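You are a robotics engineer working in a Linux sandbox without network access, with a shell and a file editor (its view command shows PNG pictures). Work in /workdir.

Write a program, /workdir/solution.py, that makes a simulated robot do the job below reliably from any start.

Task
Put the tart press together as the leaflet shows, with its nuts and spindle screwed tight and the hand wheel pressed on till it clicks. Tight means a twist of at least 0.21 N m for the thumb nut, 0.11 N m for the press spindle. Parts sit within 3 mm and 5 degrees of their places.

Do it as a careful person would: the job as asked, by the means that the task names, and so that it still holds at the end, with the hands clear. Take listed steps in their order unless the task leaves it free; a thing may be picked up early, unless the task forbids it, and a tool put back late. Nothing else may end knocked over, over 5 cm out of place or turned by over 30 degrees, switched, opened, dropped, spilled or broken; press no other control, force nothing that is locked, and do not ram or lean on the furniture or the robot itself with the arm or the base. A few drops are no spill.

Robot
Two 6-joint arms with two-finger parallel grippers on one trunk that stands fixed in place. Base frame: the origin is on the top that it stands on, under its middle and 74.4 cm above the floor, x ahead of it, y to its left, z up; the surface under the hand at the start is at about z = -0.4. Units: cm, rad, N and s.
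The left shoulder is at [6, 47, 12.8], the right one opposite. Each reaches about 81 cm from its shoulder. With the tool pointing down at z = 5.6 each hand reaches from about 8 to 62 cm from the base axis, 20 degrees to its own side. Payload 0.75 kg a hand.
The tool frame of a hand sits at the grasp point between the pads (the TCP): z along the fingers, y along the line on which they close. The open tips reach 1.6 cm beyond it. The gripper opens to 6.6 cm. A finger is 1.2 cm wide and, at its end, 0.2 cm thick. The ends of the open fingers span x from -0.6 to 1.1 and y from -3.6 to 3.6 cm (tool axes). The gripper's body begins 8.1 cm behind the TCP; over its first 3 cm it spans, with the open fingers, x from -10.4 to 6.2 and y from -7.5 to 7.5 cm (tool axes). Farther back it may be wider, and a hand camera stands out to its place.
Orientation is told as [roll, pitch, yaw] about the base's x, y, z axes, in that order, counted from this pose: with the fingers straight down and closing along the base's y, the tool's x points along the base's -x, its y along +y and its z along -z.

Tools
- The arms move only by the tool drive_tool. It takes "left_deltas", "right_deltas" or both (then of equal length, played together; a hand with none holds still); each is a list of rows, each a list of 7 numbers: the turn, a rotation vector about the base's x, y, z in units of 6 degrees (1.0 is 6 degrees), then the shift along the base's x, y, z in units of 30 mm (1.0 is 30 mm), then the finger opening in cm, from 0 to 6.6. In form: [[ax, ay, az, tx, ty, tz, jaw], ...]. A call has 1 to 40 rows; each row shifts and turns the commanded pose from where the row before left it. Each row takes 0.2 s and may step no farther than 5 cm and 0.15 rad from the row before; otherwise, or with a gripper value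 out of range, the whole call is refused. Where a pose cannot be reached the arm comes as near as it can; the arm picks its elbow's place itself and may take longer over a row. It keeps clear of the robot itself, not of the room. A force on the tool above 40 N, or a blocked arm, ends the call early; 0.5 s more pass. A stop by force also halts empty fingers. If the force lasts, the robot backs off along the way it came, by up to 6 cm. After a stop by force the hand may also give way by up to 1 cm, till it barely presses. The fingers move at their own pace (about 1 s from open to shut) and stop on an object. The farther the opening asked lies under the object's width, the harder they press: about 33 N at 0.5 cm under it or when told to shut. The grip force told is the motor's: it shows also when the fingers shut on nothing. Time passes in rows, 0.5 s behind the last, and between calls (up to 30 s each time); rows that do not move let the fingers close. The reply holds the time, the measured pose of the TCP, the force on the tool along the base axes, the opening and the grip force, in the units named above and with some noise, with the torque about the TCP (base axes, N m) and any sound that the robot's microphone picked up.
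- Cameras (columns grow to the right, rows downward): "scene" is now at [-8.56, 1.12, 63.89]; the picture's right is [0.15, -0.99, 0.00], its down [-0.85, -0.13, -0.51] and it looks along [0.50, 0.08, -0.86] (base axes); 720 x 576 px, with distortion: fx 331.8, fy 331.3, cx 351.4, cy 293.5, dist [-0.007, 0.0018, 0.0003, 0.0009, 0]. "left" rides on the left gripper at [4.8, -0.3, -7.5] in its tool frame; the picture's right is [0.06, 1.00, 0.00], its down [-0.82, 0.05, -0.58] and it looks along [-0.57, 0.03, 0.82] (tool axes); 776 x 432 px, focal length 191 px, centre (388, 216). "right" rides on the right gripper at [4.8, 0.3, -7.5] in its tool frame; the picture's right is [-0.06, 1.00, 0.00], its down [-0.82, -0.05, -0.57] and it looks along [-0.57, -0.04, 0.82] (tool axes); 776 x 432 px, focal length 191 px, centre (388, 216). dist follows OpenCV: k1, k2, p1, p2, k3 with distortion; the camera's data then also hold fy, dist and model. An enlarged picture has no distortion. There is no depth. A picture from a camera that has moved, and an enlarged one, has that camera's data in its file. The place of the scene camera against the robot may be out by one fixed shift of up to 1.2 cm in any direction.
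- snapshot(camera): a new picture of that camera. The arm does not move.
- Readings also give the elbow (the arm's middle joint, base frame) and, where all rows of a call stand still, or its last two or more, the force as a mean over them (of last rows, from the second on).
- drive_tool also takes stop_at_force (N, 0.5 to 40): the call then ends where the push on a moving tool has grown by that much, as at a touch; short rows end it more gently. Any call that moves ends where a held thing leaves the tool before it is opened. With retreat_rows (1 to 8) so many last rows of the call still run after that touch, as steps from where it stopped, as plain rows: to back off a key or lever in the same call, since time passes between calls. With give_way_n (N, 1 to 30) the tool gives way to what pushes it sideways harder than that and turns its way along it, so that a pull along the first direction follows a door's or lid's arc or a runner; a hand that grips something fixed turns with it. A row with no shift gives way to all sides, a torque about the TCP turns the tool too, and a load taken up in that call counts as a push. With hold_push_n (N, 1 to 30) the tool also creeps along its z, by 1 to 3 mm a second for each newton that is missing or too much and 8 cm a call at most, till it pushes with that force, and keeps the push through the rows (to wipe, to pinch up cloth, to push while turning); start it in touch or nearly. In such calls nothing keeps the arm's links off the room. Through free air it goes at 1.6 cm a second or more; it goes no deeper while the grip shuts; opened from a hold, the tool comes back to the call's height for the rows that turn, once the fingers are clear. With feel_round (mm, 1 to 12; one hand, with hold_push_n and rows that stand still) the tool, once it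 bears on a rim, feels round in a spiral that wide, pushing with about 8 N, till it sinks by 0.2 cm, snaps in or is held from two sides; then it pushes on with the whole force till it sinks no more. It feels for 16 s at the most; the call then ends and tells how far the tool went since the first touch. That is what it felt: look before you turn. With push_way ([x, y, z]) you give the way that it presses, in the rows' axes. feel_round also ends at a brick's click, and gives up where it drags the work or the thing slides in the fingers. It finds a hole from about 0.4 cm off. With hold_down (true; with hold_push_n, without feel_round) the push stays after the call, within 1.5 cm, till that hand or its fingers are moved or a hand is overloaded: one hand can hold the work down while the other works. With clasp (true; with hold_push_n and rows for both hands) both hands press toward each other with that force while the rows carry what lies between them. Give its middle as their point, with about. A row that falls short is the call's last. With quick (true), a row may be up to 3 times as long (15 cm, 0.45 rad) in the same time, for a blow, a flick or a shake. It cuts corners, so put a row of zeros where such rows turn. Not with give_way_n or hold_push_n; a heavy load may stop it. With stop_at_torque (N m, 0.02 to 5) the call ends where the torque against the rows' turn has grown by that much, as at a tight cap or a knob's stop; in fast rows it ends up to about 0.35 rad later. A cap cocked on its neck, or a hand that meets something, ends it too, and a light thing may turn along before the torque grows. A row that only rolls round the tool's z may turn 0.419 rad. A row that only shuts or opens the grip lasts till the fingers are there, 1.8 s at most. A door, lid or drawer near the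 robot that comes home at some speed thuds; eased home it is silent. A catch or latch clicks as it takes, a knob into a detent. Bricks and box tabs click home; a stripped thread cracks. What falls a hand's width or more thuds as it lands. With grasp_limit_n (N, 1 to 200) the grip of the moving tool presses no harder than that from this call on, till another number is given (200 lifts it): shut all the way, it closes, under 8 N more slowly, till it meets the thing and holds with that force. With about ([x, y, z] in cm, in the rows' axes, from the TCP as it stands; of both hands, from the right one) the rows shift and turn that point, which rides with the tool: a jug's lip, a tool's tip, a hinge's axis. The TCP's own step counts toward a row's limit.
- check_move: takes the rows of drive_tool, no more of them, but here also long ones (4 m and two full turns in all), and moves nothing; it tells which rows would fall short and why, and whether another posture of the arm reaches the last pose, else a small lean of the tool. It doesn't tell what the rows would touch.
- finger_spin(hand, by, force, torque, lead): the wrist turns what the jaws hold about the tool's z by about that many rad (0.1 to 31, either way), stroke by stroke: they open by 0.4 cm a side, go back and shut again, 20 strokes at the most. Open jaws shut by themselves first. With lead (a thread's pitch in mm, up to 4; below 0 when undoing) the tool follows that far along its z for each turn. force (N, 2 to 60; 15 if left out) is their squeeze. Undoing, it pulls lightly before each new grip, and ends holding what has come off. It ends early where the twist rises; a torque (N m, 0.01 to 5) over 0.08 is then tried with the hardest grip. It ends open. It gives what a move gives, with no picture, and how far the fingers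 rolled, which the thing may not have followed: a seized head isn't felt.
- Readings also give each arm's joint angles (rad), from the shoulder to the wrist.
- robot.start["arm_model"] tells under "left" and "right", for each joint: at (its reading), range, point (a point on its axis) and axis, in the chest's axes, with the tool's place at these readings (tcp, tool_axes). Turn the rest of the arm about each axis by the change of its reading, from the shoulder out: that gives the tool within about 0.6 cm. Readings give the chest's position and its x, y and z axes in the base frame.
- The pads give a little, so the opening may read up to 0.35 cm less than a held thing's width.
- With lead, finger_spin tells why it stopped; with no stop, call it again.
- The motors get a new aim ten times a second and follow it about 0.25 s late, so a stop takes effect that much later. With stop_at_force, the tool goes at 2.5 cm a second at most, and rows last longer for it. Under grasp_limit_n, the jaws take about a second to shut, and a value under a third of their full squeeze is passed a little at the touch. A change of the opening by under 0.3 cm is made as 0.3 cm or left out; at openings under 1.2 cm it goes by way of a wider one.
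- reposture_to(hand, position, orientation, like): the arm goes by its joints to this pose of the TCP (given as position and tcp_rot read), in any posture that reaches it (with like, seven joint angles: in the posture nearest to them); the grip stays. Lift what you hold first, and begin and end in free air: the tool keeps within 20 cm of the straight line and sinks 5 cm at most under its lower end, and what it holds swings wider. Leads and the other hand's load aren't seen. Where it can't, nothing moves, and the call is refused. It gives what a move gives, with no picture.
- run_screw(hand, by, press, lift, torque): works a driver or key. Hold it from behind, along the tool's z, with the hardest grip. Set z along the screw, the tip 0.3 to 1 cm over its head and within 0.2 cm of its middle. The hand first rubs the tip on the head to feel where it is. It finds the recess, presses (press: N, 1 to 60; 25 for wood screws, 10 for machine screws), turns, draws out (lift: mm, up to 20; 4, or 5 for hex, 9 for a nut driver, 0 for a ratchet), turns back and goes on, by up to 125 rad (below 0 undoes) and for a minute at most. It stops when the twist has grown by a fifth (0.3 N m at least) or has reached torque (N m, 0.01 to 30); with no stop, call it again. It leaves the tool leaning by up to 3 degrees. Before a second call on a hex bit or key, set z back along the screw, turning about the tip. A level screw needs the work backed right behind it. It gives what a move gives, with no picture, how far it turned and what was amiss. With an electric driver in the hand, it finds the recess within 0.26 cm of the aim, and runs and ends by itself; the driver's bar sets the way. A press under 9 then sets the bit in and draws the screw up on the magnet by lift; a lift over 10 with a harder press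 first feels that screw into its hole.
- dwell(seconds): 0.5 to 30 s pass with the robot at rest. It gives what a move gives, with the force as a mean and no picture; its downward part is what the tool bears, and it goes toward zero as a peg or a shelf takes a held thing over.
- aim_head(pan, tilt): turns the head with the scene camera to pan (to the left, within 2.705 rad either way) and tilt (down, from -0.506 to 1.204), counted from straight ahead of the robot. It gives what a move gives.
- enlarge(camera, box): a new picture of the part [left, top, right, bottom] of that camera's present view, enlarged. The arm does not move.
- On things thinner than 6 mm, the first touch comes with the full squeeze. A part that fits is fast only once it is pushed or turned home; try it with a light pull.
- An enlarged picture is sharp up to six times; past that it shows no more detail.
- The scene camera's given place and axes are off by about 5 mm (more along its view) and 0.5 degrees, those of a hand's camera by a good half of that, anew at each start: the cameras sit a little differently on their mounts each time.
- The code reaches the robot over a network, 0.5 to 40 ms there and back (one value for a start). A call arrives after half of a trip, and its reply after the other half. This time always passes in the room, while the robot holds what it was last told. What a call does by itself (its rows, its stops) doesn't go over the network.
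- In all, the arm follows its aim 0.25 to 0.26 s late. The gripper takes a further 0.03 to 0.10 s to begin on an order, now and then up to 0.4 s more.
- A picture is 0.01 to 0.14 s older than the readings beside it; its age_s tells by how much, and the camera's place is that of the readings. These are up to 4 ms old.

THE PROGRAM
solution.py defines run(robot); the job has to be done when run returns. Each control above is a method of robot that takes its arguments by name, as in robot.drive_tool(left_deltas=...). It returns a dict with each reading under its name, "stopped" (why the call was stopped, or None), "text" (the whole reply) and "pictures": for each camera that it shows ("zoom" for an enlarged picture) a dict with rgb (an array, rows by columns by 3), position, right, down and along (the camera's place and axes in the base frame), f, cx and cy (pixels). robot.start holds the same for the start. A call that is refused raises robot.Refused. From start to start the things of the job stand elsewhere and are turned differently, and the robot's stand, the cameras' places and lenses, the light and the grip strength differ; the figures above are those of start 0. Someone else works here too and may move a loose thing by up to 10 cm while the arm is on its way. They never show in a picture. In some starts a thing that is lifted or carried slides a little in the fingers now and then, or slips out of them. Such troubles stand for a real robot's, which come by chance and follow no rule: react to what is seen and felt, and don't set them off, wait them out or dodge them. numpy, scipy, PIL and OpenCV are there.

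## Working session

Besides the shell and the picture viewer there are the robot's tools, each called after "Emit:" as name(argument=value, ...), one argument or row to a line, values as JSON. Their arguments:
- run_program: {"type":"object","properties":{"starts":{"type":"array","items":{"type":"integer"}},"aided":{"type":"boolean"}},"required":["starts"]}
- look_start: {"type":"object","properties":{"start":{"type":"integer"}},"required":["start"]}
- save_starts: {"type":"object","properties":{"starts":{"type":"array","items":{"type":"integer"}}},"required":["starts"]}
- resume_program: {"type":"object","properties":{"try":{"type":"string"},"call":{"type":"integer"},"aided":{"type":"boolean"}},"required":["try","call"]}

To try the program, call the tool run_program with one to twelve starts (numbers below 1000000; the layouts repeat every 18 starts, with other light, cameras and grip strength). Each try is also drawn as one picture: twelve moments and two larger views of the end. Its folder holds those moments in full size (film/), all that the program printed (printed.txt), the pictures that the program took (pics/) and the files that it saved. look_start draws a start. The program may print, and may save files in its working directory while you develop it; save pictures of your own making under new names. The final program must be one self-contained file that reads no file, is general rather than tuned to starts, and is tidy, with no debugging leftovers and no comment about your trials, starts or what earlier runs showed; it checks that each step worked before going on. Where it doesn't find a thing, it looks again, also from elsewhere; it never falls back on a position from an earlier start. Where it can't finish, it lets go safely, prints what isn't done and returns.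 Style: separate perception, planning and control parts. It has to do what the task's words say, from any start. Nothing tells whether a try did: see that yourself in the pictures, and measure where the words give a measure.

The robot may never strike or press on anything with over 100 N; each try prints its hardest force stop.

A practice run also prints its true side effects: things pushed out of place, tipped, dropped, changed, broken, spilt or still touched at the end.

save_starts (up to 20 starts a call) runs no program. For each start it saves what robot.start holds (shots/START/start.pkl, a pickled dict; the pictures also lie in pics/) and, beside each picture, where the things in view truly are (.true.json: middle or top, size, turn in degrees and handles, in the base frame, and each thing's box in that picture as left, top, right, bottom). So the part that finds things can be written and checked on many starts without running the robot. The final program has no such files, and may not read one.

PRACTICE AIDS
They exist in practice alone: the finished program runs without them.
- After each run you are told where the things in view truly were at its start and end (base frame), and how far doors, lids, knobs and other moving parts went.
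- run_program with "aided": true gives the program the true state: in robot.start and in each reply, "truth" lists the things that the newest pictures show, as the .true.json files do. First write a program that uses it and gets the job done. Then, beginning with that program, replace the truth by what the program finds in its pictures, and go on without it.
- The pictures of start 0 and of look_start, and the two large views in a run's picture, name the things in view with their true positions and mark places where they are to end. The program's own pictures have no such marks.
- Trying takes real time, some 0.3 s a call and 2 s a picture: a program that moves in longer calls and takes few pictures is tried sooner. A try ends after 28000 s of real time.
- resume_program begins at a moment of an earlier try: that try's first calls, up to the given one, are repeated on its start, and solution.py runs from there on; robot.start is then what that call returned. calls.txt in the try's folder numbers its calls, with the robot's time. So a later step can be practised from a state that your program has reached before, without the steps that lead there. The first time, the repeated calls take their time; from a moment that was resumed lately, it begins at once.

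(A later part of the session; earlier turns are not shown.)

```bash
cd /workdir && cat src/h_plan.py
```

```text
# ======================================================================
# Planning
# ======================================================================

# A thing's place; from what height above it the thing comes straight down; how far above it the fingers let go;
# how far the tool may lean.
Goal = collections.namedtuple("Goal", "pose rise gap tilt")
Choice = collections.namedtuple("Choice", "cost hand tool grip")
NO_CHOICE = Choice(np.inf, None, None, None)
PICK_RISE, SPIN_RISE = 3.5, 1.6
JOINT_LEVERS = np.array([45, 45, 35, 20, 20, 10])


def cheapest(choices):
    return min(choices, key=lambda choice: choice.cost, default=NO_CHOICE)


def steps_between(start, end):
    twist = twist_between(start, end)
    count = 1 + int(np.linalg.norm(twist * (1, 1, 1, 20, 20, 20)))
    return [nudged(start, twist * (i + 1) / count) for i in range(count)]


def length_of(way):
    return np.linalg.norm(np.diff(way, axis=0) * JOINT_LEVERS, axis=1).sum()


def box_points(low, high, spacing):
    return np.array(list(itertools.product(*[np.linspace(a, b, 2 + int((b - a) / spacing)) for a, b in zip(low, high)])))


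def box_gaps(beyond):
    """Signed distances from a box, given how far points lie beyond its sides."""
    return np.linalg.norm(np.maximum(beyond, 0), axis=-1) + np.minimum(beyond.max(-1), 0)


def body_gap(points):
    boxes = np.array(BODY_BOXES)[:, :, None]
    return box_gaps(np.maximum(boxes[:, 0] - points, points - boxes[:, 1])).min(initial=np.inf)


def finger_gap(points, narrowest, widest):
    x, y, z = points.T
    back, front, inner, outer = (np.interp(-z, -FINGER_SECTIONS[:, 0], column) for column in FINGER_SECTIONS.T[1:])
    beyond = [np.maximum(back - x, x - front), np.maximum(narrowest / 2 + inner - abs(y), abs(y) - widest / 2 - outer),
              np.maximum(z - FINGER_SECTIONS[0, 0], FINGER_SECTIONS[-1, 0] - z)]
    return box_gaps(np.stack(beyond, 1)).min(initial=np.inf)


class Room:
    """What one arm has to keep clear of, and the ways that it can take."""

    HULL = np.concatenate([box_points(*box, 4.0) for box in BODY_BOXES])
    TRUNK = np.concatenate([box_points(*box, 1.5) for box in TRUNK_BOXES])
    PEDESTAL = Lathe([(7.0, 0), (7.0, 9), (5.5, 16), (0, 16)]).skin(1.5)
    LEAST_BEND = 0.3

    def __init__(self, world, hand, ignored=()):
        self.hand, self.arm, self.heights, self.mishaps = hand, world.kinematics(hand), world.heights, world.mishaps
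        self.points = np.concatenate(
            [carried(world.pose(thing), thing.shape.skin) for thing in world.known()
             if thing not in ignored and thing.holder not in HANDS]
            + [self.TRUNK] + [self.PEDESTAL + arm.shoulder * (1, 1, 0) for arm in world.arms.values()])
        self.tree = cKDTree(self.points)
        self.wide_heights = cv2.dilate(self.heights, disc(3))
        self.limits = world.arms[hand].limits + (0.06, -0.06)
        self.limits[2, 0], self.limits[4, 0] = world.arms[hand].kink + self.LEAST_BEND, 0.3
        self.limits[3] = (-2.2, 2.2)

    def solve(self, tool, margin=0.0):
        angles = self.arm.solve(tool)
        if angles is not None and within(angles, self.limits[:, 0] + margin, self.limits[:, 1] - margin):
            return angles
        return None

    def hand_gap(self, tool, narrowest, widest):
        points = carried(inverse(tool), self.points)
        points = points[within(points, (-14, -10, -19), (9, 10, 4))]
        hull, tips = carried(tool, self.HULL), carried(tool, np.concatenate(finger_pieces(widest)))
        return min(body_gap(points) - 0.2, finger_gap(points, narrowest, widest),
                   (hull[:, 2] - self.heights[map_index(hull)]).min() - 0.6,
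                   (tips[:, 2] - self.heights[map_index(tips)]).min() * 10, 2.0)

    def arm_gap(self, angles):
        shoulder, _, elbow, wrist = self.arm.joints(angles)[:4]
        line = np.concatenate([np.linspace((shoulder + elbow) / 2, elbow, 5), np.linspace(elbow, wrist, 11)])
        return min(self.tree.query(line, distance_upper_bound=8)[0].min() - 3.8,
                   (line[:, 2] - self.wide_heights[map_index(line)]).min() - 3.5,
                   body_gap(carried(inverse(self.arm.forward(angles)), line[:-3])) - 2.6, 2.0)

    def load_gap(self, frame, shape):
        points = carried(frame, shape.skin[::4])
        return min(self.tree.query(points, distance_upper_bound=3)[0].min() - 0.3,
                   (points[:, 2] - self.heights[map_index(points)]).min())

    def cost(self, tool, rise, narrowest, widest):
        """How awkward it is to come straight down to a pose of the tool; infinite if that cannot be done."""
        ends = [self.solve(tool, 0.04), self.solve(raised(tool, rise), 0.02)]
        if ends[0] is None or ends[1] is None or np.abs(ends[0] - ends[1]).max() > 1.2:
            return np.inf
        gap = self.hand_gap(tool, narrowest, widest)
        if gap < 0.08 or min(self.arm_gap(angles) for angles in ends) < 0.3:
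            return np.inf
        margins = np.minimum(np.min(ends, 0) - self.limits[:, 0], self.limits[:, 1] - np.max(ends, 0))
        return (0.3 / max(self.hand_gap(raised(tool, 1.0), narrowest, widest), 0.08) + 0.02 / gap
                + (0.05 / (margins + 0.03)).sum() + 2.0 * max(0.45 - (np.min(ends, 0) - self.limits[:, 0])[2], 0)
                + 0.1 * abs(ends[0][3]) + 0.03 * abs(ends[0][5])
                + sum(0.8 * np.exp(-3 * ((ends[1] - angles) ** 2).sum()) for angles in self.mishaps))

    def rolls(self, angles, opening):
        """The ends of the free turn of the last joint."""
        def is_free(roll):
            rolled = np.r_[angles[:5], roll]
            return min(self.hand_gap(raised(self.arm.forward(rolled), 1.0), opening, opening), self.arm_gap(rolled)) > 0.5

        return [[angles[5], *itertools.takewhile(is_free, np.linspace(angles[5], end, 30)[1:])][-1] for end in (-2.6, 2.6)]

    def line(self, start, end):
        """Angles along a straight line between two poses of the tool, as far as it can be followed."""
        steps = (self.solve(tool, -0.05) for tool in steps_between(start, end))
        return list(itertools.takewhile(lambda angles: angles is not None, steps))

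    def posture(self, bearing, reach, height, yaw=0.0, tilt=0.0):
        """A pose of the tool, told from the shoulder."""
        place = self.arm.shoulder * (1, 1, 0) + about_z(bearing) @ (reach, 0, height)
        return pose(place, about_z(bearing) @ about_y(-tilt) @ about_z(yaw) @ FINGERS_DOWN)


class Router:
    """Finds a free way between two sets of angles, as the corners of straight lines in the joints."""

    def __init__(self, room, start, end, opening, load):
        self.room, self.opening, self.load = room, opening, load
        self.ends = [(angles, self.gap(angles)) for angles in (start, end)]
        self.is_free = functools.lru_cache(maxsize=None)(self._is_free)

    def gap(self, angles):
        room, tool = self.room, self.room.arm.forward(angles)
        return min(room.hand_gap(tool, self.opening, self.opening), room.arm_gap(angles) + 1.0,
                   room.load_gap(tool @ self.load.local, self.load.shape) if self.load else np.inf)

    def _is_free(self, a, b):
        """Whether a line keeps a good gap, which may shrink toward that at the way's ends."""
        steps = np.linspace(b, a, 3 + int(length_of([a, b]) / 2))
        return all(self.gap(steps[i]) >= min([1.5] + [gap - 0.1 + 0.12 * length_of([steps[i], at]) for at, gap in self.ends])
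                   for i in sorted(range(len(steps)), key=lambda i: i % 4))

    def is_open(self, way):
        return all(self.is_free(tuple(a), tuple(b)) for a, b in zip(way, way[1:]))

    def ways_up(self, angles):
        """The plain ways from a posture into the open: straight up, and on to postures high over the table."""
        room, tool = self.room, self.room.arm.forward(angles)
        reach = flat_distance(tool[:3, 3], room.arm.shoulder)
        lifts = [room.solve(raised(tool, height - tool[2, 3])) for height in (14, 22, 29) if height > tool[2, 3] + 1]
        hubs = [room.solve(room.posture(angles[0], hub, height))
                for hub, height in ((np.clip(reach - 4, 22, 48), 24), (np.clip(reach - 8, 26, 42), 32), (24, 24))]
        lifts = [lift for lift in lifts if lift is not None and np.abs(lift - angles).max() < 2]
        hubs = [np.r_[hub[:5], roll] for hub in hubs if hub is not None for roll in (angles[5], 0)]
        return ([[angles]] + [[angles, stop] for stop in lifts + hubs]
                + [[angles, lift, hub] for lift in lifts[-2:] for hub in hubs])

    def grope(self, angles, dice):
        """A way of random steps that leads higher and into more room."""
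        way = [angles]
        for _ in range(dice.integers(1, 5)):
            steps = np.clip(way[-1] + dice.normal(0, 1, (60, 6)) * dice.uniform(1, 5, (60, 1)) / JOINT_LEVERS,
                            *self.room.limits.T)
            steps = sorted(steps, key=lambda step: -self.room.arm.forward(step)[2, 3] - 5 * self.gap(step))
            way += itertools.islice((step for step in steps if self.is_open([way[-1], step])), 1)
        return way

    def route(self):
        dice, stems = np.random.default_rng(len(self.room.mishaps)), [[angles] for angles, _ in self.ends]
        outs, backs = [], []
        for _ in range(8):
            for ways, stem in zip((outs, backs), stems):
                ways += [stem[:-1] + way for way in self.ways_up(stem[-1])]
            pairs = sorted(itertools.product(outs, backs), key=lambda pair: length_of(pair[0] + pair[1][::-1]))
            for out, back in pairs:
                if self.is_open(out) and self.is_open(back) and self.is_open([out[-1], back[-1]]):
                    return out[1:] + back[::-1]
            for ways in (outs, backs):
                ways[:] = [way for way in ways if dice.random() < 0.4 and self.is_open(way)]
            stems = [self.grope(angles, dice) for angles, _ in self.ends]
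        raise Setback(f"there is no free way for the {self.room.hand} arm")


def openings(grip):
    """The opening of the fingers on a part, and as they come and go."""
    return grip.width, min(grip.width + grip.slack, 6.6)


def spins(shape, frame, step):
    """The turns about its own axis after which a thing offers the same sides to level fingers."""
    if not shape.round:
        return np.array([0, np.pi])
    if abs(frame[2, 2]) < 0.9:
        return np.arctan2(frame[2, 1], frame[2, 0]) + np.add.outer((0, np.pi), (0, 0.2, -0.2, 0.4, -0.4)).ravel()
    return np.arange(0, 2 * np.pi, step)


def grasp(grip, frame, tilt, along=0.0, centred=False):
    """The tool's pose that grips a thing across its y axis, leaning by tilt about that axis."""
    pad = np.array([0.0 if centred else 0.25, 0, FINGER_SECTIONS[0, 0] - grip.depth])
    tool = frame @ pose((along, 0, grip.height), about_y(tilt) @ FINGERS_DOWN) @ pose(-pad)
    return raised(tool, max(0.0, 0.05 - tip_height(tool, grip.width)))


class Planner:
    """Chooses hands, grasps and stopovers that bring one thing to its goal."""

    def __init__(self, world, thing):
        self.thing, self.bare, self.usual = thing, world.bare, GRIPS[thing.kind]
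        self.rooms = {hand: Room(world, hand, [thing]) for hand in HANDS}
        self.fair_cost = 2.9 + 2 * thing.stopovers + 2.2 * (thing.kind == "spindle")

    def taking(self, hand, grip, frame, tilt, along=0.0):
        tools = [grasp(grip, frame @ upright((0, 0, 0), spin), tilt, along) for spin in spins(self.thing.shape, frame, 0.17)]
        return cheapest(Choice(self.rooms[hand].cost(tool, PICK_RISE, *openings(grip)) + 2 * abs(tool[2, 1]), hand, tool, grip)
                        for tool in tools)

    def placing(self, hand, grip, held, goal):
        """The best pose of the tool in which to let go of the thing, held in some way."""
        tools = [raised(goal.pose, goal.gap) @ upright((0, 0, 0), spin) @ inverse(held)
                 for spin in spins(self.thing.shape, np.eye(4), 0.085)]
        return cheapest(Choice(self.rooms[hand].cost(tool, goal.rise - goal.gap, *openings(grip)), hand, tool, grip)
                        for tool in tools if abs(tool[2, 1]) < 0.3)

    def hovering(self, goal):
        """The best pose of the tool from which the thing, held as it is, comes straight down on a goal."""
        thing = self.thing
        for gap in goal.gap + np.array([0.25, 0.55]):
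            choice = self.placing(thing.holder, thing.grip, thing.local, goal._replace(gap=gap))
            if choice.cost < np.inf:
                return choice._replace(tool=raised(choice.tool, goal.rise - gap))
        return NO_CHOICE

    def direct(self, grip, frame, goal):
        """The best grasp with which the thing goes from a pose to its goal in one move."""
        best = NO_CHOICE
        for tilt, hand in itertools.product(np.radians([0, 12, -12, 24, -24, 36, -36, 45, -45, 54, -54, 63, -63]), HANDS):
            if abs(tilt) > goal.tilt or 3 * abs(tilt) + 1 > best.cost:
                break
            taking = self.taking(hand, grip, frame, tilt)
            if taking.cost < best.cost:
                cost = taking.cost + self.placing(hand, grip, inverse(taking.tool) @ frame, goal).cost + 3 * abs(tilt)
                best = cheapest([best, taking._replace(cost=cost)])
        return best

    def reaching(self, frame):
        """The best way to have the fingers round the thing at some pose."""
        choice = cheapest(choice._replace(cost=choice.cost + 3 * abs(tilt))
                          for tilt, hand in itertools.product(np.radians([0, 8, -8, 16, -16, 28, -28]), HANDS)
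                          for choice in [self.taking(hand, self.usual, frame, tilt)])
        if choice.cost == np.inf:
            raise Setback(f"no hand reaches the {self.thing.kind}")
        return choice

    def spots(self, hand, goal):
        """Free places on the table, first those that lie well for this hand and for the one nearest to the goal."""
        shoulders = [self.rooms[hand].arm.shoulder,
                     min((room.arm.shoulder for room in self.rooms.values()),
                         key=lambda shoulder: flat_distance(shoulder, goal.pose[:3, 3]))]
        free = self.bare.copy()
        free[map_index(self.rooms[hand].points)] = False
        space = cv2.distanceTransform(free.astype(np.uint8), cv2.DIST_L2, 5)
        costs = (2.0 * np.maximum(15 - np.linalg.norm(MAP_CELLS, axis=2), 0) + np.maximum(8 - MAP_CELLS[..., 0], 0)
                 - 2.0 * np.minimum(space, self.thing.shape.bound + 4))
        for shoulder in shoulders:
            costs += np.maximum(np.abs(np.linalg.norm((MAP_CELLS - shoulder)[..., :2], axis=2) - 40) - 7, 0)
        costs[space < min(self.thing.shape.radius, 4) + 2.5] = np.inf
        for _ in range(14):
            best = np.unravel_index(np.argmin(costs), MAP_SIZE)
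            if np.isfinite(costs[best]):
                yield MAP_CELLS[best]
                costs[np.linalg.norm(MAP_CELLS - MAP_CELLS[best], axis=2) < 6] = np.inf

    def stopover(self, hand, grip, held, goal, rest, most_cost):
        """A place on the table for a held thing.  If it rests there as laid out, it can be taken on to its goal."""
        shape, room = self.thing.shape, self.rooms[hand]
        standing = rest[2, 2] > 0.99
        yaws = [0.0] if shape.round and standing else np.arange(0, np.pi * (2 - standing), np.pi / 6)
        for spot, yaw in itertools.product(self.spots(hand, goal), yaws):
            stop = Goal(upright(spot, yaw) @ rest, PICK_RISE, 0.0, np.pi)
            skin = carried(stop.pose, shape.skin)
            if (self.bare[map_index(skin)].all() and room.tree.query(skin, distance_upper_bound=2)[0].min() > 1.5
                    and self.placing(hand, grip, held, stop._replace(gap=0.2)).cost < 2.5
                    and (rest is not shape.rests[0] or not most_cost
                         or self.direct(self.usual, stop.pose, goal).cost < most_cost)):
                return stop
        return None

    def indirect(self, grip, frame, goal, most_cost):
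        """A grasp that brings the thing to a stopover: nearer to its goal, or nearer to upright."""
        shape = self.thing.shape
        lean = angle_between(frame[:3, 2], UP)
        tilts = np.radians(np.arange(-180, 180, 9))
        alongs = (0.0,) if shape.round else (0.0, -2.0, 2.0, -4.0, 4.0)
        takings = [(abs(tilt), choice._replace(cost=choice.cost + 0.5 * abs(along)))
                   for tilt, along, hand in itertools.product(tilts[np.abs(np.abs(tilts) - lean) < 1.1], alongs, HANDS)
                   for choice in [self.taking(hand, grip, frame, tilt, along)] if choice.cost < np.inf]
        for rest in shape.rests:
            next_lean = angle_between(rest[:3, 2], UP)
            fitting = [choice._replace(cost=choice.cost + 2 * max(abs(tilt - lean), abs(tilt - next_lean)))
                       for tilt, choice in takings if abs(tilt - next_lean) < 1.1]
            if rest is shape.rests[0] or next_lean < lean - 0.8:
                for choice in sorted(fitting, key=lambda choice: choice.cost)[:6 if most_cost == np.inf else 2]:
                    if self.stopover(choice.hand, grip, inverse(choice.tool) @ frame, goal, rest, most_cost):
                        return choice
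        return None

    def first_grasp(self, frame, goal):
        """The grasp to begin with: for a single move, unless that is awkward and a stopover is to be had."""
        for grip in [self.usual] + [SHANK_GRIP] * (self.thing.kind == "spindle") + [self.usual._replace(slack=0.6)]:
            choice = self.direct(grip, frame, goal)
            if choice.cost > self.fair_cost:
                choice = self.indirect(grip, frame, goal, choice.cost - 0.8) or choice
            if choice.cost < np.inf:
                break
        return choice

    def next_stop(self, goal):
        """Where the held thing goes next: to its goal, or to a stopover."""
        thing = self.thing
        tilt = angle_between(thing.local[:3, 2], -UP)
        cost = np.inf if thing.suspect or tilt > goal.tilt + 0.15 else self.hovering(goal).cost + 3 * tilt
        if cost > self.fair_cost - 0.4:
            for rest in thing.shape.rests if cost == np.inf else thing.shape.rests[:1]:
                stop = self.stopover(thing.holder, thing.grip, thing.local, goal, rest, cost - 0.4)
                if stop:
                    return stop
        return goal if cost < np.inf else self.any_stop()

    def any_stop(self):
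        """Some place on the table near the hand for what it holds."""
        thing = self.thing
        near = Goal(pose(self.rooms[thing.holder].arm.shoulder), 0, 0, 0)
        for rest in thing.shape.rests:
            stop = self.stopover(thing.holder, thing.grip, thing.local, near, rest, None)
            if stop:
                return stop
        raise Setback(f"there is no place for the {thing.kind}")

    def spinning(self, frame):
        """The grasp from which the last joint turns a part on its thread; it leans only as far as the reach asks."""
        choices = []
        for (hand, room), lean in itertools.product(self.rooms.items(), np.radians(np.arange(13))):
            way = frame[:3, 3] - room.arm.shoulder
            aim = upright(frame[:3, 3] + UP * (0.2 + lean), np.arctan2(way[1], way[0]))
            tool = grasp(self.usual, aim, -lean, centred=True)
            choices.append(Choice(room.cost(tool, SPIN_RISE, *openings(self.usual)) + 12 * lean, hand, tool, self.usual))
        if cheapest(choices).cost == np.inf:
            raise Setback(f"no hand can turn the {self.thing.kind}")
        return cheapest(choices)
```

```bash
cd /workdir && cat src/i_control.py src/j_work.py
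```

```text
# ======================================================================
# Control
# ======================================================================

class Hand:
    """Drives one arm.  Its joints sag and stick, so each is aimed past its goal by as much as it will lag."""

    # The lags of the joints while their angles fall and while they rise, and what gravity's lever adds to them.
    LAGS = np.array([(-2.0, -2.1, -11.5, -1.4, -6.0, -2.0), (2.0, 7.7, 2.5, 1.4, 2.0, 2.0)]) * 1e-3
    SAGS = np.array([(0, -34.5, 0, -11, -4, 0), (0, -10.6, 0, -11, -4, 0)]) * 1e-3

    def __init__(self, robot, world, name):
        self.robot, self.world, self.name, self.arm = robot, world, name, world.arms[name]
        self.aim, self.jaw = self.angles + self.lags(self.angles).mean(0), min(self.opening, 6.6)
        self.reply, self.moves, self.clicks = robot.start, 0, 0

    @property
    def angles(self):
        return self.world.angles[self.name]

    @property
    def opening(self):
        return self.world.openings[self.name]

    @property
    def tool(self):
        return self.world.pose(self.name)

    @property
    def load(self):
        return next((thing for thing in self.world.known() if thing.holder == self.name), None)

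    @property
    def push(self):
        """The upward force on the tool, less the share of the false radial force that a stretched arm shows."""
        outward, _, upward = self.reply[self.name + "_ft_force"] @ about_z(self.angles[0])
        return upward - 0.2 * max(outward - 10, 0)

    @property
    def twist(self):
        """The torque with which the hand turns a thing clockwise about the vertical."""
        return self.reply[self.name + "_wrist_torque"][2]

    def lags(self, angles):
        return self.LAGS + self.SAGS * self.arm.levers(angles)

    def call(self, control, **arguments):
        self.reply = getattr(self.robot, control)(**arguments)
        self.clicks += any(word in str(self.reply.get("heard")) for word in ("click", "snap"))
        for hand in HANDS:
            self.world.arm_moved(hand, self.world.arms[hand].read(self.reply), self.reply[hand + "_grip_width"])
        return self.reply

    def play(self, aims, most_turn=0.148, **options):
        """Plays a row for each set of angles.  Tells why the arm was stopped, if it was."""
        rows, tools = [], [self.arm.forward(aim) for aim in [self.aim, *aims]]
        for a, b in zip(tools, tools[1:]):
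            turn, shift = rotation_vector(b[:3, :3] @ a[:3, :3].T), (b - a)[:3, 3]
            parts = 1 + int(max(np.linalg.norm(turn) / most_turn, np.linalg.norm(shift) / 4.95))
            rows += [[*map(float, np.r_[turn / np.radians(6), shift / 3] / parts), float(self.jaw)]] * parts
        self.aim = np.array(aims[-1])
        for first in range(0, len(rows), 40):
            stopped = self.call("drive_tool", **{self.name + "_deltas": rows[first:first + 40]}, **options)["stopped"]
            if stopped:
                self.aim, self.moves = self.angles + np.clip(0, *self.lags(self.angles)), 0
                return stopped
        return None

    def send(self, aims, **options):
        stopped = self.play(aims, **options)
        if stopped:
            raise Setback(f"the {self.name} arm was {stopped}")

    def follow(self, corners, pace=1.0, free=True):
        """Goes through sets of angles.  In free air, where the joints end up shows where their aim truly is."""
        start = self.angles
        low, high = self.lags(start)
        aims, rising, last = [], np.clip((self.aim - start - low) / (high - low), 0, 1), start
        for angles in self._timed(np.array([start, *corners]), pace):
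            moving = np.abs(angles - last) > 3e-4
            rising, last = np.where(moving, angles > last, rising), np.where(moving, angles, last)
            low, high = self.lags(angles)
            aims.append(angles + low + rising * (high - low))
        self.send(aims + aims[-1:])
        if free:
            off = np.linalg.norm(twist_between(*map(self.arm.forward, (self.angles, corners[-1]))) * (1, 1, 1, 20, 20, 20))
            lag = self.aim - self.angles
            due = np.where(np.abs(self.angles - start) > 1e-3, low + rising * (high - low), np.clip(lag, low, high))
            self.moves = 1 + self.moves * (off < 1.5)
            self.aim += (due - lag) / min(self.moves, 4)
            if off > 3.0:
                raise Setback(f"the {self.name} arm ended {off:.0f} cm off")

    def _timed(self, corners, pace):
        """The angles at which each row ends, for a smooth start and stop."""
        dense = np.vstack([corners[:1]] + [np.linspace(a, b, 2 + int(np.abs(b - a).max() / 0.05))[1:]
                                          for a, b in zip(corners, corners[1:])])
        tools = [self.arm.forward(angles) for angles in dense]
        twists = np.array([twist_between(a, b) for a, b in zip(tools, tools[1:])])
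        lengths = np.max([np.linalg.norm(twists[:, :3], axis=1) / 4.2, np.linalg.norm(twists[:, 3:], axis=1) / 0.135,
                          np.abs(np.diff(dense, axis=0)).max(1) / 0.16], 0) / pace
        stretched = np.abs(np.diff(dense[:, 1:3], axis=0)).max(1) / (0.16 * np.clip(dense[1:, 2] - self.arm.kink, 0.3, 2) ** 2)
        clock = np.r_[0, np.cumsum(np.maximum(lengths, stretched) + 1e-9)]
        count = int(np.ceil(clock[-1] + min(clock[-1], 1.6)))
        speeds = np.minimum(1, np.minimum(0.5 + 0.5 * np.arange(count), 0.25 + 0.4 * np.arange(count)[::-1]))
        times = np.cumsum(speeds) / speeds.sum() * clock[-1]
        return np.array([np.interp(times, clock, column) for column in dense.T]).T

    def miss(self, goal, point):
        """How far a point of the tool is from where a goal puts it, and the turn that is left."""
        tool = self.tool
        return np.r_[carried(goal, point) - carried(tool, point), rotation_vector(goal[:3, :3] @ tool[:3, :3].T)]

    def _shifted_aim(self, shift, turn=0.0):
        aim = self.arm.forward(self.aim)
        angles = self.arm.solve(pose(aim[:3, 3] + shift, about_z(turn) @ aim[:3, :3]))
        if angles is None:
            raise Setback(f"the {self.name} arm reaches no farther")
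        return angles

    def nudge(self, shift, turn=0.0):
        """Shifts the aim a little and turns it about the vertical, which is finer than aiming the joints anew."""
        self.send([self._shifted_aim(shift, turn)] * 2)

    def roll(self, angle, shift=0.0):
        """Turns the last joint to an angle while the aim shifts a little."""
        end = np.r_[self._shifted_aim(shift)[:5], angle]
        self.send(np.linspace(self.aim, end, 2 + int(abs(angle - self.aim[5]) / 0.39))[1:], most_turn=0.41)

    def relax(self, share=1.0):
        """Takes the strain off the joints, if one is aimed farther off than a share of what it sticks by."""
        low, high = self.lags(self.angles)
        easy = self.angles + (low + high) / 2
        if (np.abs(self.aim - easy) > share * (high - low) / 2 + 0.003)[:5].any():
            self.send([easy])

    def set_jaw(self, opening, force=HARDEST):
        self.jaw = opening
        self.send([self.aim] * 2, grasp_limit_n=force)


# ======================================================================
# Looking and moving about
# ======================================================================

# Readings of the upward force that tell a touch from the joints' friction, and that send a push fit home.
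TOUCH, FIRM_PUSH = 11.0, 32.0


class Worker:
    """Moves the hands about the table and keeps the world's estimate up to date."""

    HEAD = {"pan": 0.3, "tilt": 1.02}
    REST_BEARINGS = {"left": -2.45, "right": 2.45}
    STAGES = (("leaflet",), ("base",), ("peg", "die", "spring", "plate", "bush", "punch", "bar", "bridge", "nut", "wheel"),
              ("tin", "block"), ("spindle",))

    def __init__(self, robot):
        self.robot, self.world = robot, World(robot.start)
        self.hands = {name: Hand(robot, self.world, name) for name in HANDS}
        self.in_doubt, self.last_goal, self.overview = False, np.zeros(6), None

    # ---- moving

    def room(self, hand, ignored=()):
        return Room(self.world, hand.name, ignored)

    def rest_angles(self, hand):
        room = self.room(hand)
        return room.solve(room.posture(self.REST_BEARINGS[hand.name], 30, 23))

    def park(self, hand):
        if np.abs(hand.angles - self.rest_angles(hand)).max() > 0.3:
            self.go(hand, self.rest_angles(hand))

    def go(self, hand, angles):
        if angles is None:
            raise Setback(f"the {hand.name} arm doesn't reach")
        self.last_goal = angles
        hand.follow(Router(self.room(hand), hand.angles, angles, hand.opening, hand.load).route(), 0.75 if hand.load else 1.0)

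    def travel(self, hand, tool):
        for other in self.hands.values():
            if other is not hand:
                self.park(other)
        self.go(hand, self.room(hand).solve(tool, -0.04))

    def glide(self, hand, tool, free=True):
        corners = self.room(hand).line(hand.tool, tool)
        if corners and np.abs(tool - hand.tool).max() > 1e-6:
            hand.follow(corners, 0.3, free)

    def descend(self, hand, tool, point, height, steer=0.7, firmest=TOUCH):
        """Brings a point of the tool down to a height over where a pose puts it, or till it is borne by a force.
        On the way it steers by a share of its error.  Tells the height reached."""
        miss, lag, clicks = hand.miss(tool, point), 0.0, hand.clicks
        for i in range(80):
            left = -miss[2] - height
            if left < 0.08 or lag > 3.0 or hand.clicks > clicks or hand.push > (firmest if lag else max(firmest, 20)):
                break
            if left > (1.6 if i or not steer else 1.0) and hand.push < TOUCH:
                stride = max(left - 1.1, 0.6) if steer else min(left - 1.1, 1.3)
                self.glide(hand, raised(tool, -miss[2] - stride), steer > 0)
            else:
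                stride = 0.2 if hand.push > 25 else 0.28 if lag else min(left, 0.28)
                hand.nudge((*steer * miss[:2], -stride), steer * miss[5] * (abs(miss[5]) > 0.006))
            before, miss = miss, hand.miss(tool, point)
            sunk = miss[2] - before[2]
            lag = lag + stride - sunk if sunk < 0.6 * stride else 0.0
        return -miss[2]

    # ---- looking

    def picture(self, hand, zoom=1.0, at=None):
        if zoom == 1:
            return Picture(hand.name, self.robot.snapshot(camera=hand.name)["pictures"][hand.name])
        whole = Picture(hand.name, self.robot.start["pictures"][hand.name])
        size = whole.size / zoom
        corner = np.clip(whole.pixels(carried(inverse(self.world.camera(whole)), at)) - size / 2, 0, whole.size - size)
        box = [int(n) for n in np.r_[corner, corner + size]]
        return Picture(hand.name, self.robot.enlarge(camera=hand.name, box=box)["pictures"]["zoom"])

    def scene_picture(self):
        whole, tiles = Picture("scene", self.robot.start["pictures"]["scene"]), []
        size = np.minimum(np.array([0.78, 0.66]) * whole.focal, whole.size * (0.343, 0.4))
        for place in itertools.product((-1.48, -0.5, 0.48), (-0.99, -0.01)):
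            corner = np.clip(whole.size / 2 + size * place, 0, whole.size - size)
            box = [int(n) for n in np.r_[corner, corner + size]]
            tiles.append(self.robot.enlarge(camera="scene", box=box)["pictures"]["zoom"])
        return Picture("scene", joined(tiles))

    def look(self, hand, focus=(), zoom=1.0, at=None):
        """Fits the things on the table, then the press, then each thing in focus.  Tells how well each was seen."""
        picture, world = self.picture(hand, zoom, at), self.world
        world.cover_robot(picture)
        others = [thing for thing in world.known() if thing not in focus and thing.holder not in HANDS]
        press = [thing for thing in others if world.base in (thing, thing.holder)]
        seen = {}
        for group in [[thing for thing in others if thing not in press], press] + [[thing] for thing in focus]:
            seen.update(world.fit(picture, group))
        self.note_absences(picture, {thing: seen[thing] for thing in others if thing in seen})
        return seen

    def note_absences(self, picture, seen):
        """Forgets the loose things that a picture ought to show plainly, but doesn't."""
        for thing, met in seen.items():
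            if met < World.SEEN and thing.holder is None and thing.kind != "leaflet":
                share = self.world.shown_edges(picture, thing.shape, self.world.pose(thing), thing)[1]
                distance = np.linalg.norm((self.world.pose(thing) - self.world.camera(picture))[:3, 3])
                if share > 0.6 and thing.shape.bound * picture.focal / distance > 10:
                    self.world.forget(thing)
                    self.in_doubt = True

    def detect(self, picture, toppled=False):
        """Looks in a picture for the things whose places aren't known."""
        def rests_of(kind):
            return SHAPES[kind].rests if toppled else SHAPES[kind].rests[:1]

        self.world.cover_robot(picture)
        view = View(self.world, picture)
        for kinds in self.STAGES:
            missing = [thing for thing in self.world.things if thing.kind in kinds and not thing.known]
            found = view.find(missing, rests_of) if missing else {}
            for thing, find in found.items():
                lying = 0.05 * (find.pose[2, 2] < 0.9)
                frame = find.pose if lying else upright(find.pose[:3, 3], yaw_of(find.pose))
                self.world.put(thing, None, frame, (10, 10, lying, lying, lying, 0.3 * (lying or not thing.shape.round)))
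            self.world.fit(picture, list(found), search=False, most=len(found))
        return view

    def survey(self):
        """Looks over the whole table from the head."""
        for hand in self.hands.values():
            with contextlib.suppress(Setback):
                if not hand.load:
                    self.park(hand)
        picture = self.scene_picture()
        self.world.cover_robot(picture)
        loose = [thing for thing in self.world.known() if thing.holder is None]
        self.note_absences(picture, self.world.fit(picture, loose, most=len(loose)))
        for _ in range(2):
            self.overview = self.detect(picture, toppled=bool(loose))
        self.world.heights, self.world.bare = self.overview.terrain()

    def calibrate(self, hand):
        """Learns the arm's errors from a few different views of the table."""
        places = [self.world.pose(thing)[:3, 3] for thing in self.world.known()]
        way = np.median(places, 0) - hand.arm.shoulder
        for i, (bearing, *posture) in enumerate(((0, 30, 26, 0, 0), (0.25, 42, 24, 0.9, 0.1), (-0.25, 42, 24, -0.9, 0.3),
                                                 (0, 28, 22, 0, -0.25), (0.1, 47, 23, 0.3, 0.15))):
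            with contextlib.suppress(Setback):
                self.travel(hand, self.room(hand).posture(np.arctan2(way[1], way[0]) + bearing, *posture))
                picture = self.picture(hand)
                if i == 0:
                    self.world.fit_fingers(picture)
                self.world.cover_robot(picture)
                self.world.fit(picture, self.world.known(), most=14)

    def search(self, toppled=False):
        """Looks for missing things from the hands, where the head cannot see."""
        for name, bearing, reach in (("left", 1.0, 18), ("left", 0.2, 45), ("left", 1.6, 20), ("left", 0.2, 20),
                                     ("left", -0.6, 45), ("left", -1.2, 25), ("right", 0.2, 20), ("right", 0.8, 45),
                                     ("right", 1.4, 25)):
            if all(thing.known for thing in self.world.things):
                return
            hand = self.hands[name]
            with contextlib.suppress(Setback):
                self.travel(hand, self.room(hand).posture(bearing, reach, 22))
                self.look(hand)
                self.detect(self.picture(hand), toppled)
                self.world.heights, self.world.bare = self.overview.terrain()

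    def rummage(self, thing, holder, x, span, rests):
        """Looks in the head's last picture for a thing that rests on another, within a span of a place along that."""
        frame, reach = self.world.pose(holder) @ pose((x, 0, 0)), np.hypot(*span)
        among = [other for other in self.world.known()
                 if other.kind == "leaflet" or holder in (other, other.holder) and other.kind != thing.kind]
        found = self.overview.find([thing], lambda kind: rests, frame[:2, 3] - reach, frame[:2, 3] + reach, among)
        if found and within(np.abs(carried(inverse(frame) @ found[thing].pose, thing.shape.middle)), (0, 0), span):
            self.world.put(thing, holder, found[thing].pose, (0.4, 0.4, 0.5, 0.12, 0.12, 0.1))

    def unfold(self):
        """Swings the arms out of the head's view."""
        for hand in self.hands.values():
            room = self.room(hand)
            for _ in range(3):
                with contextlib.suppress(Setback):
                    if abs(hand.angles[0] - self.REST_BEARINGS[hand.name]) > 0.2:
                        hand.follow([room.solve(room.posture(hand.angles[0], 28, 29)), self.rest_angles(hand)])

    def get_ready(self):
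        self.unfold()
        self.robot.aim_head(**self.HEAD)
        self.survey()
        for hand in reversed(self.hands.values()):
            self.calibrate(hand)
        self.search()
```

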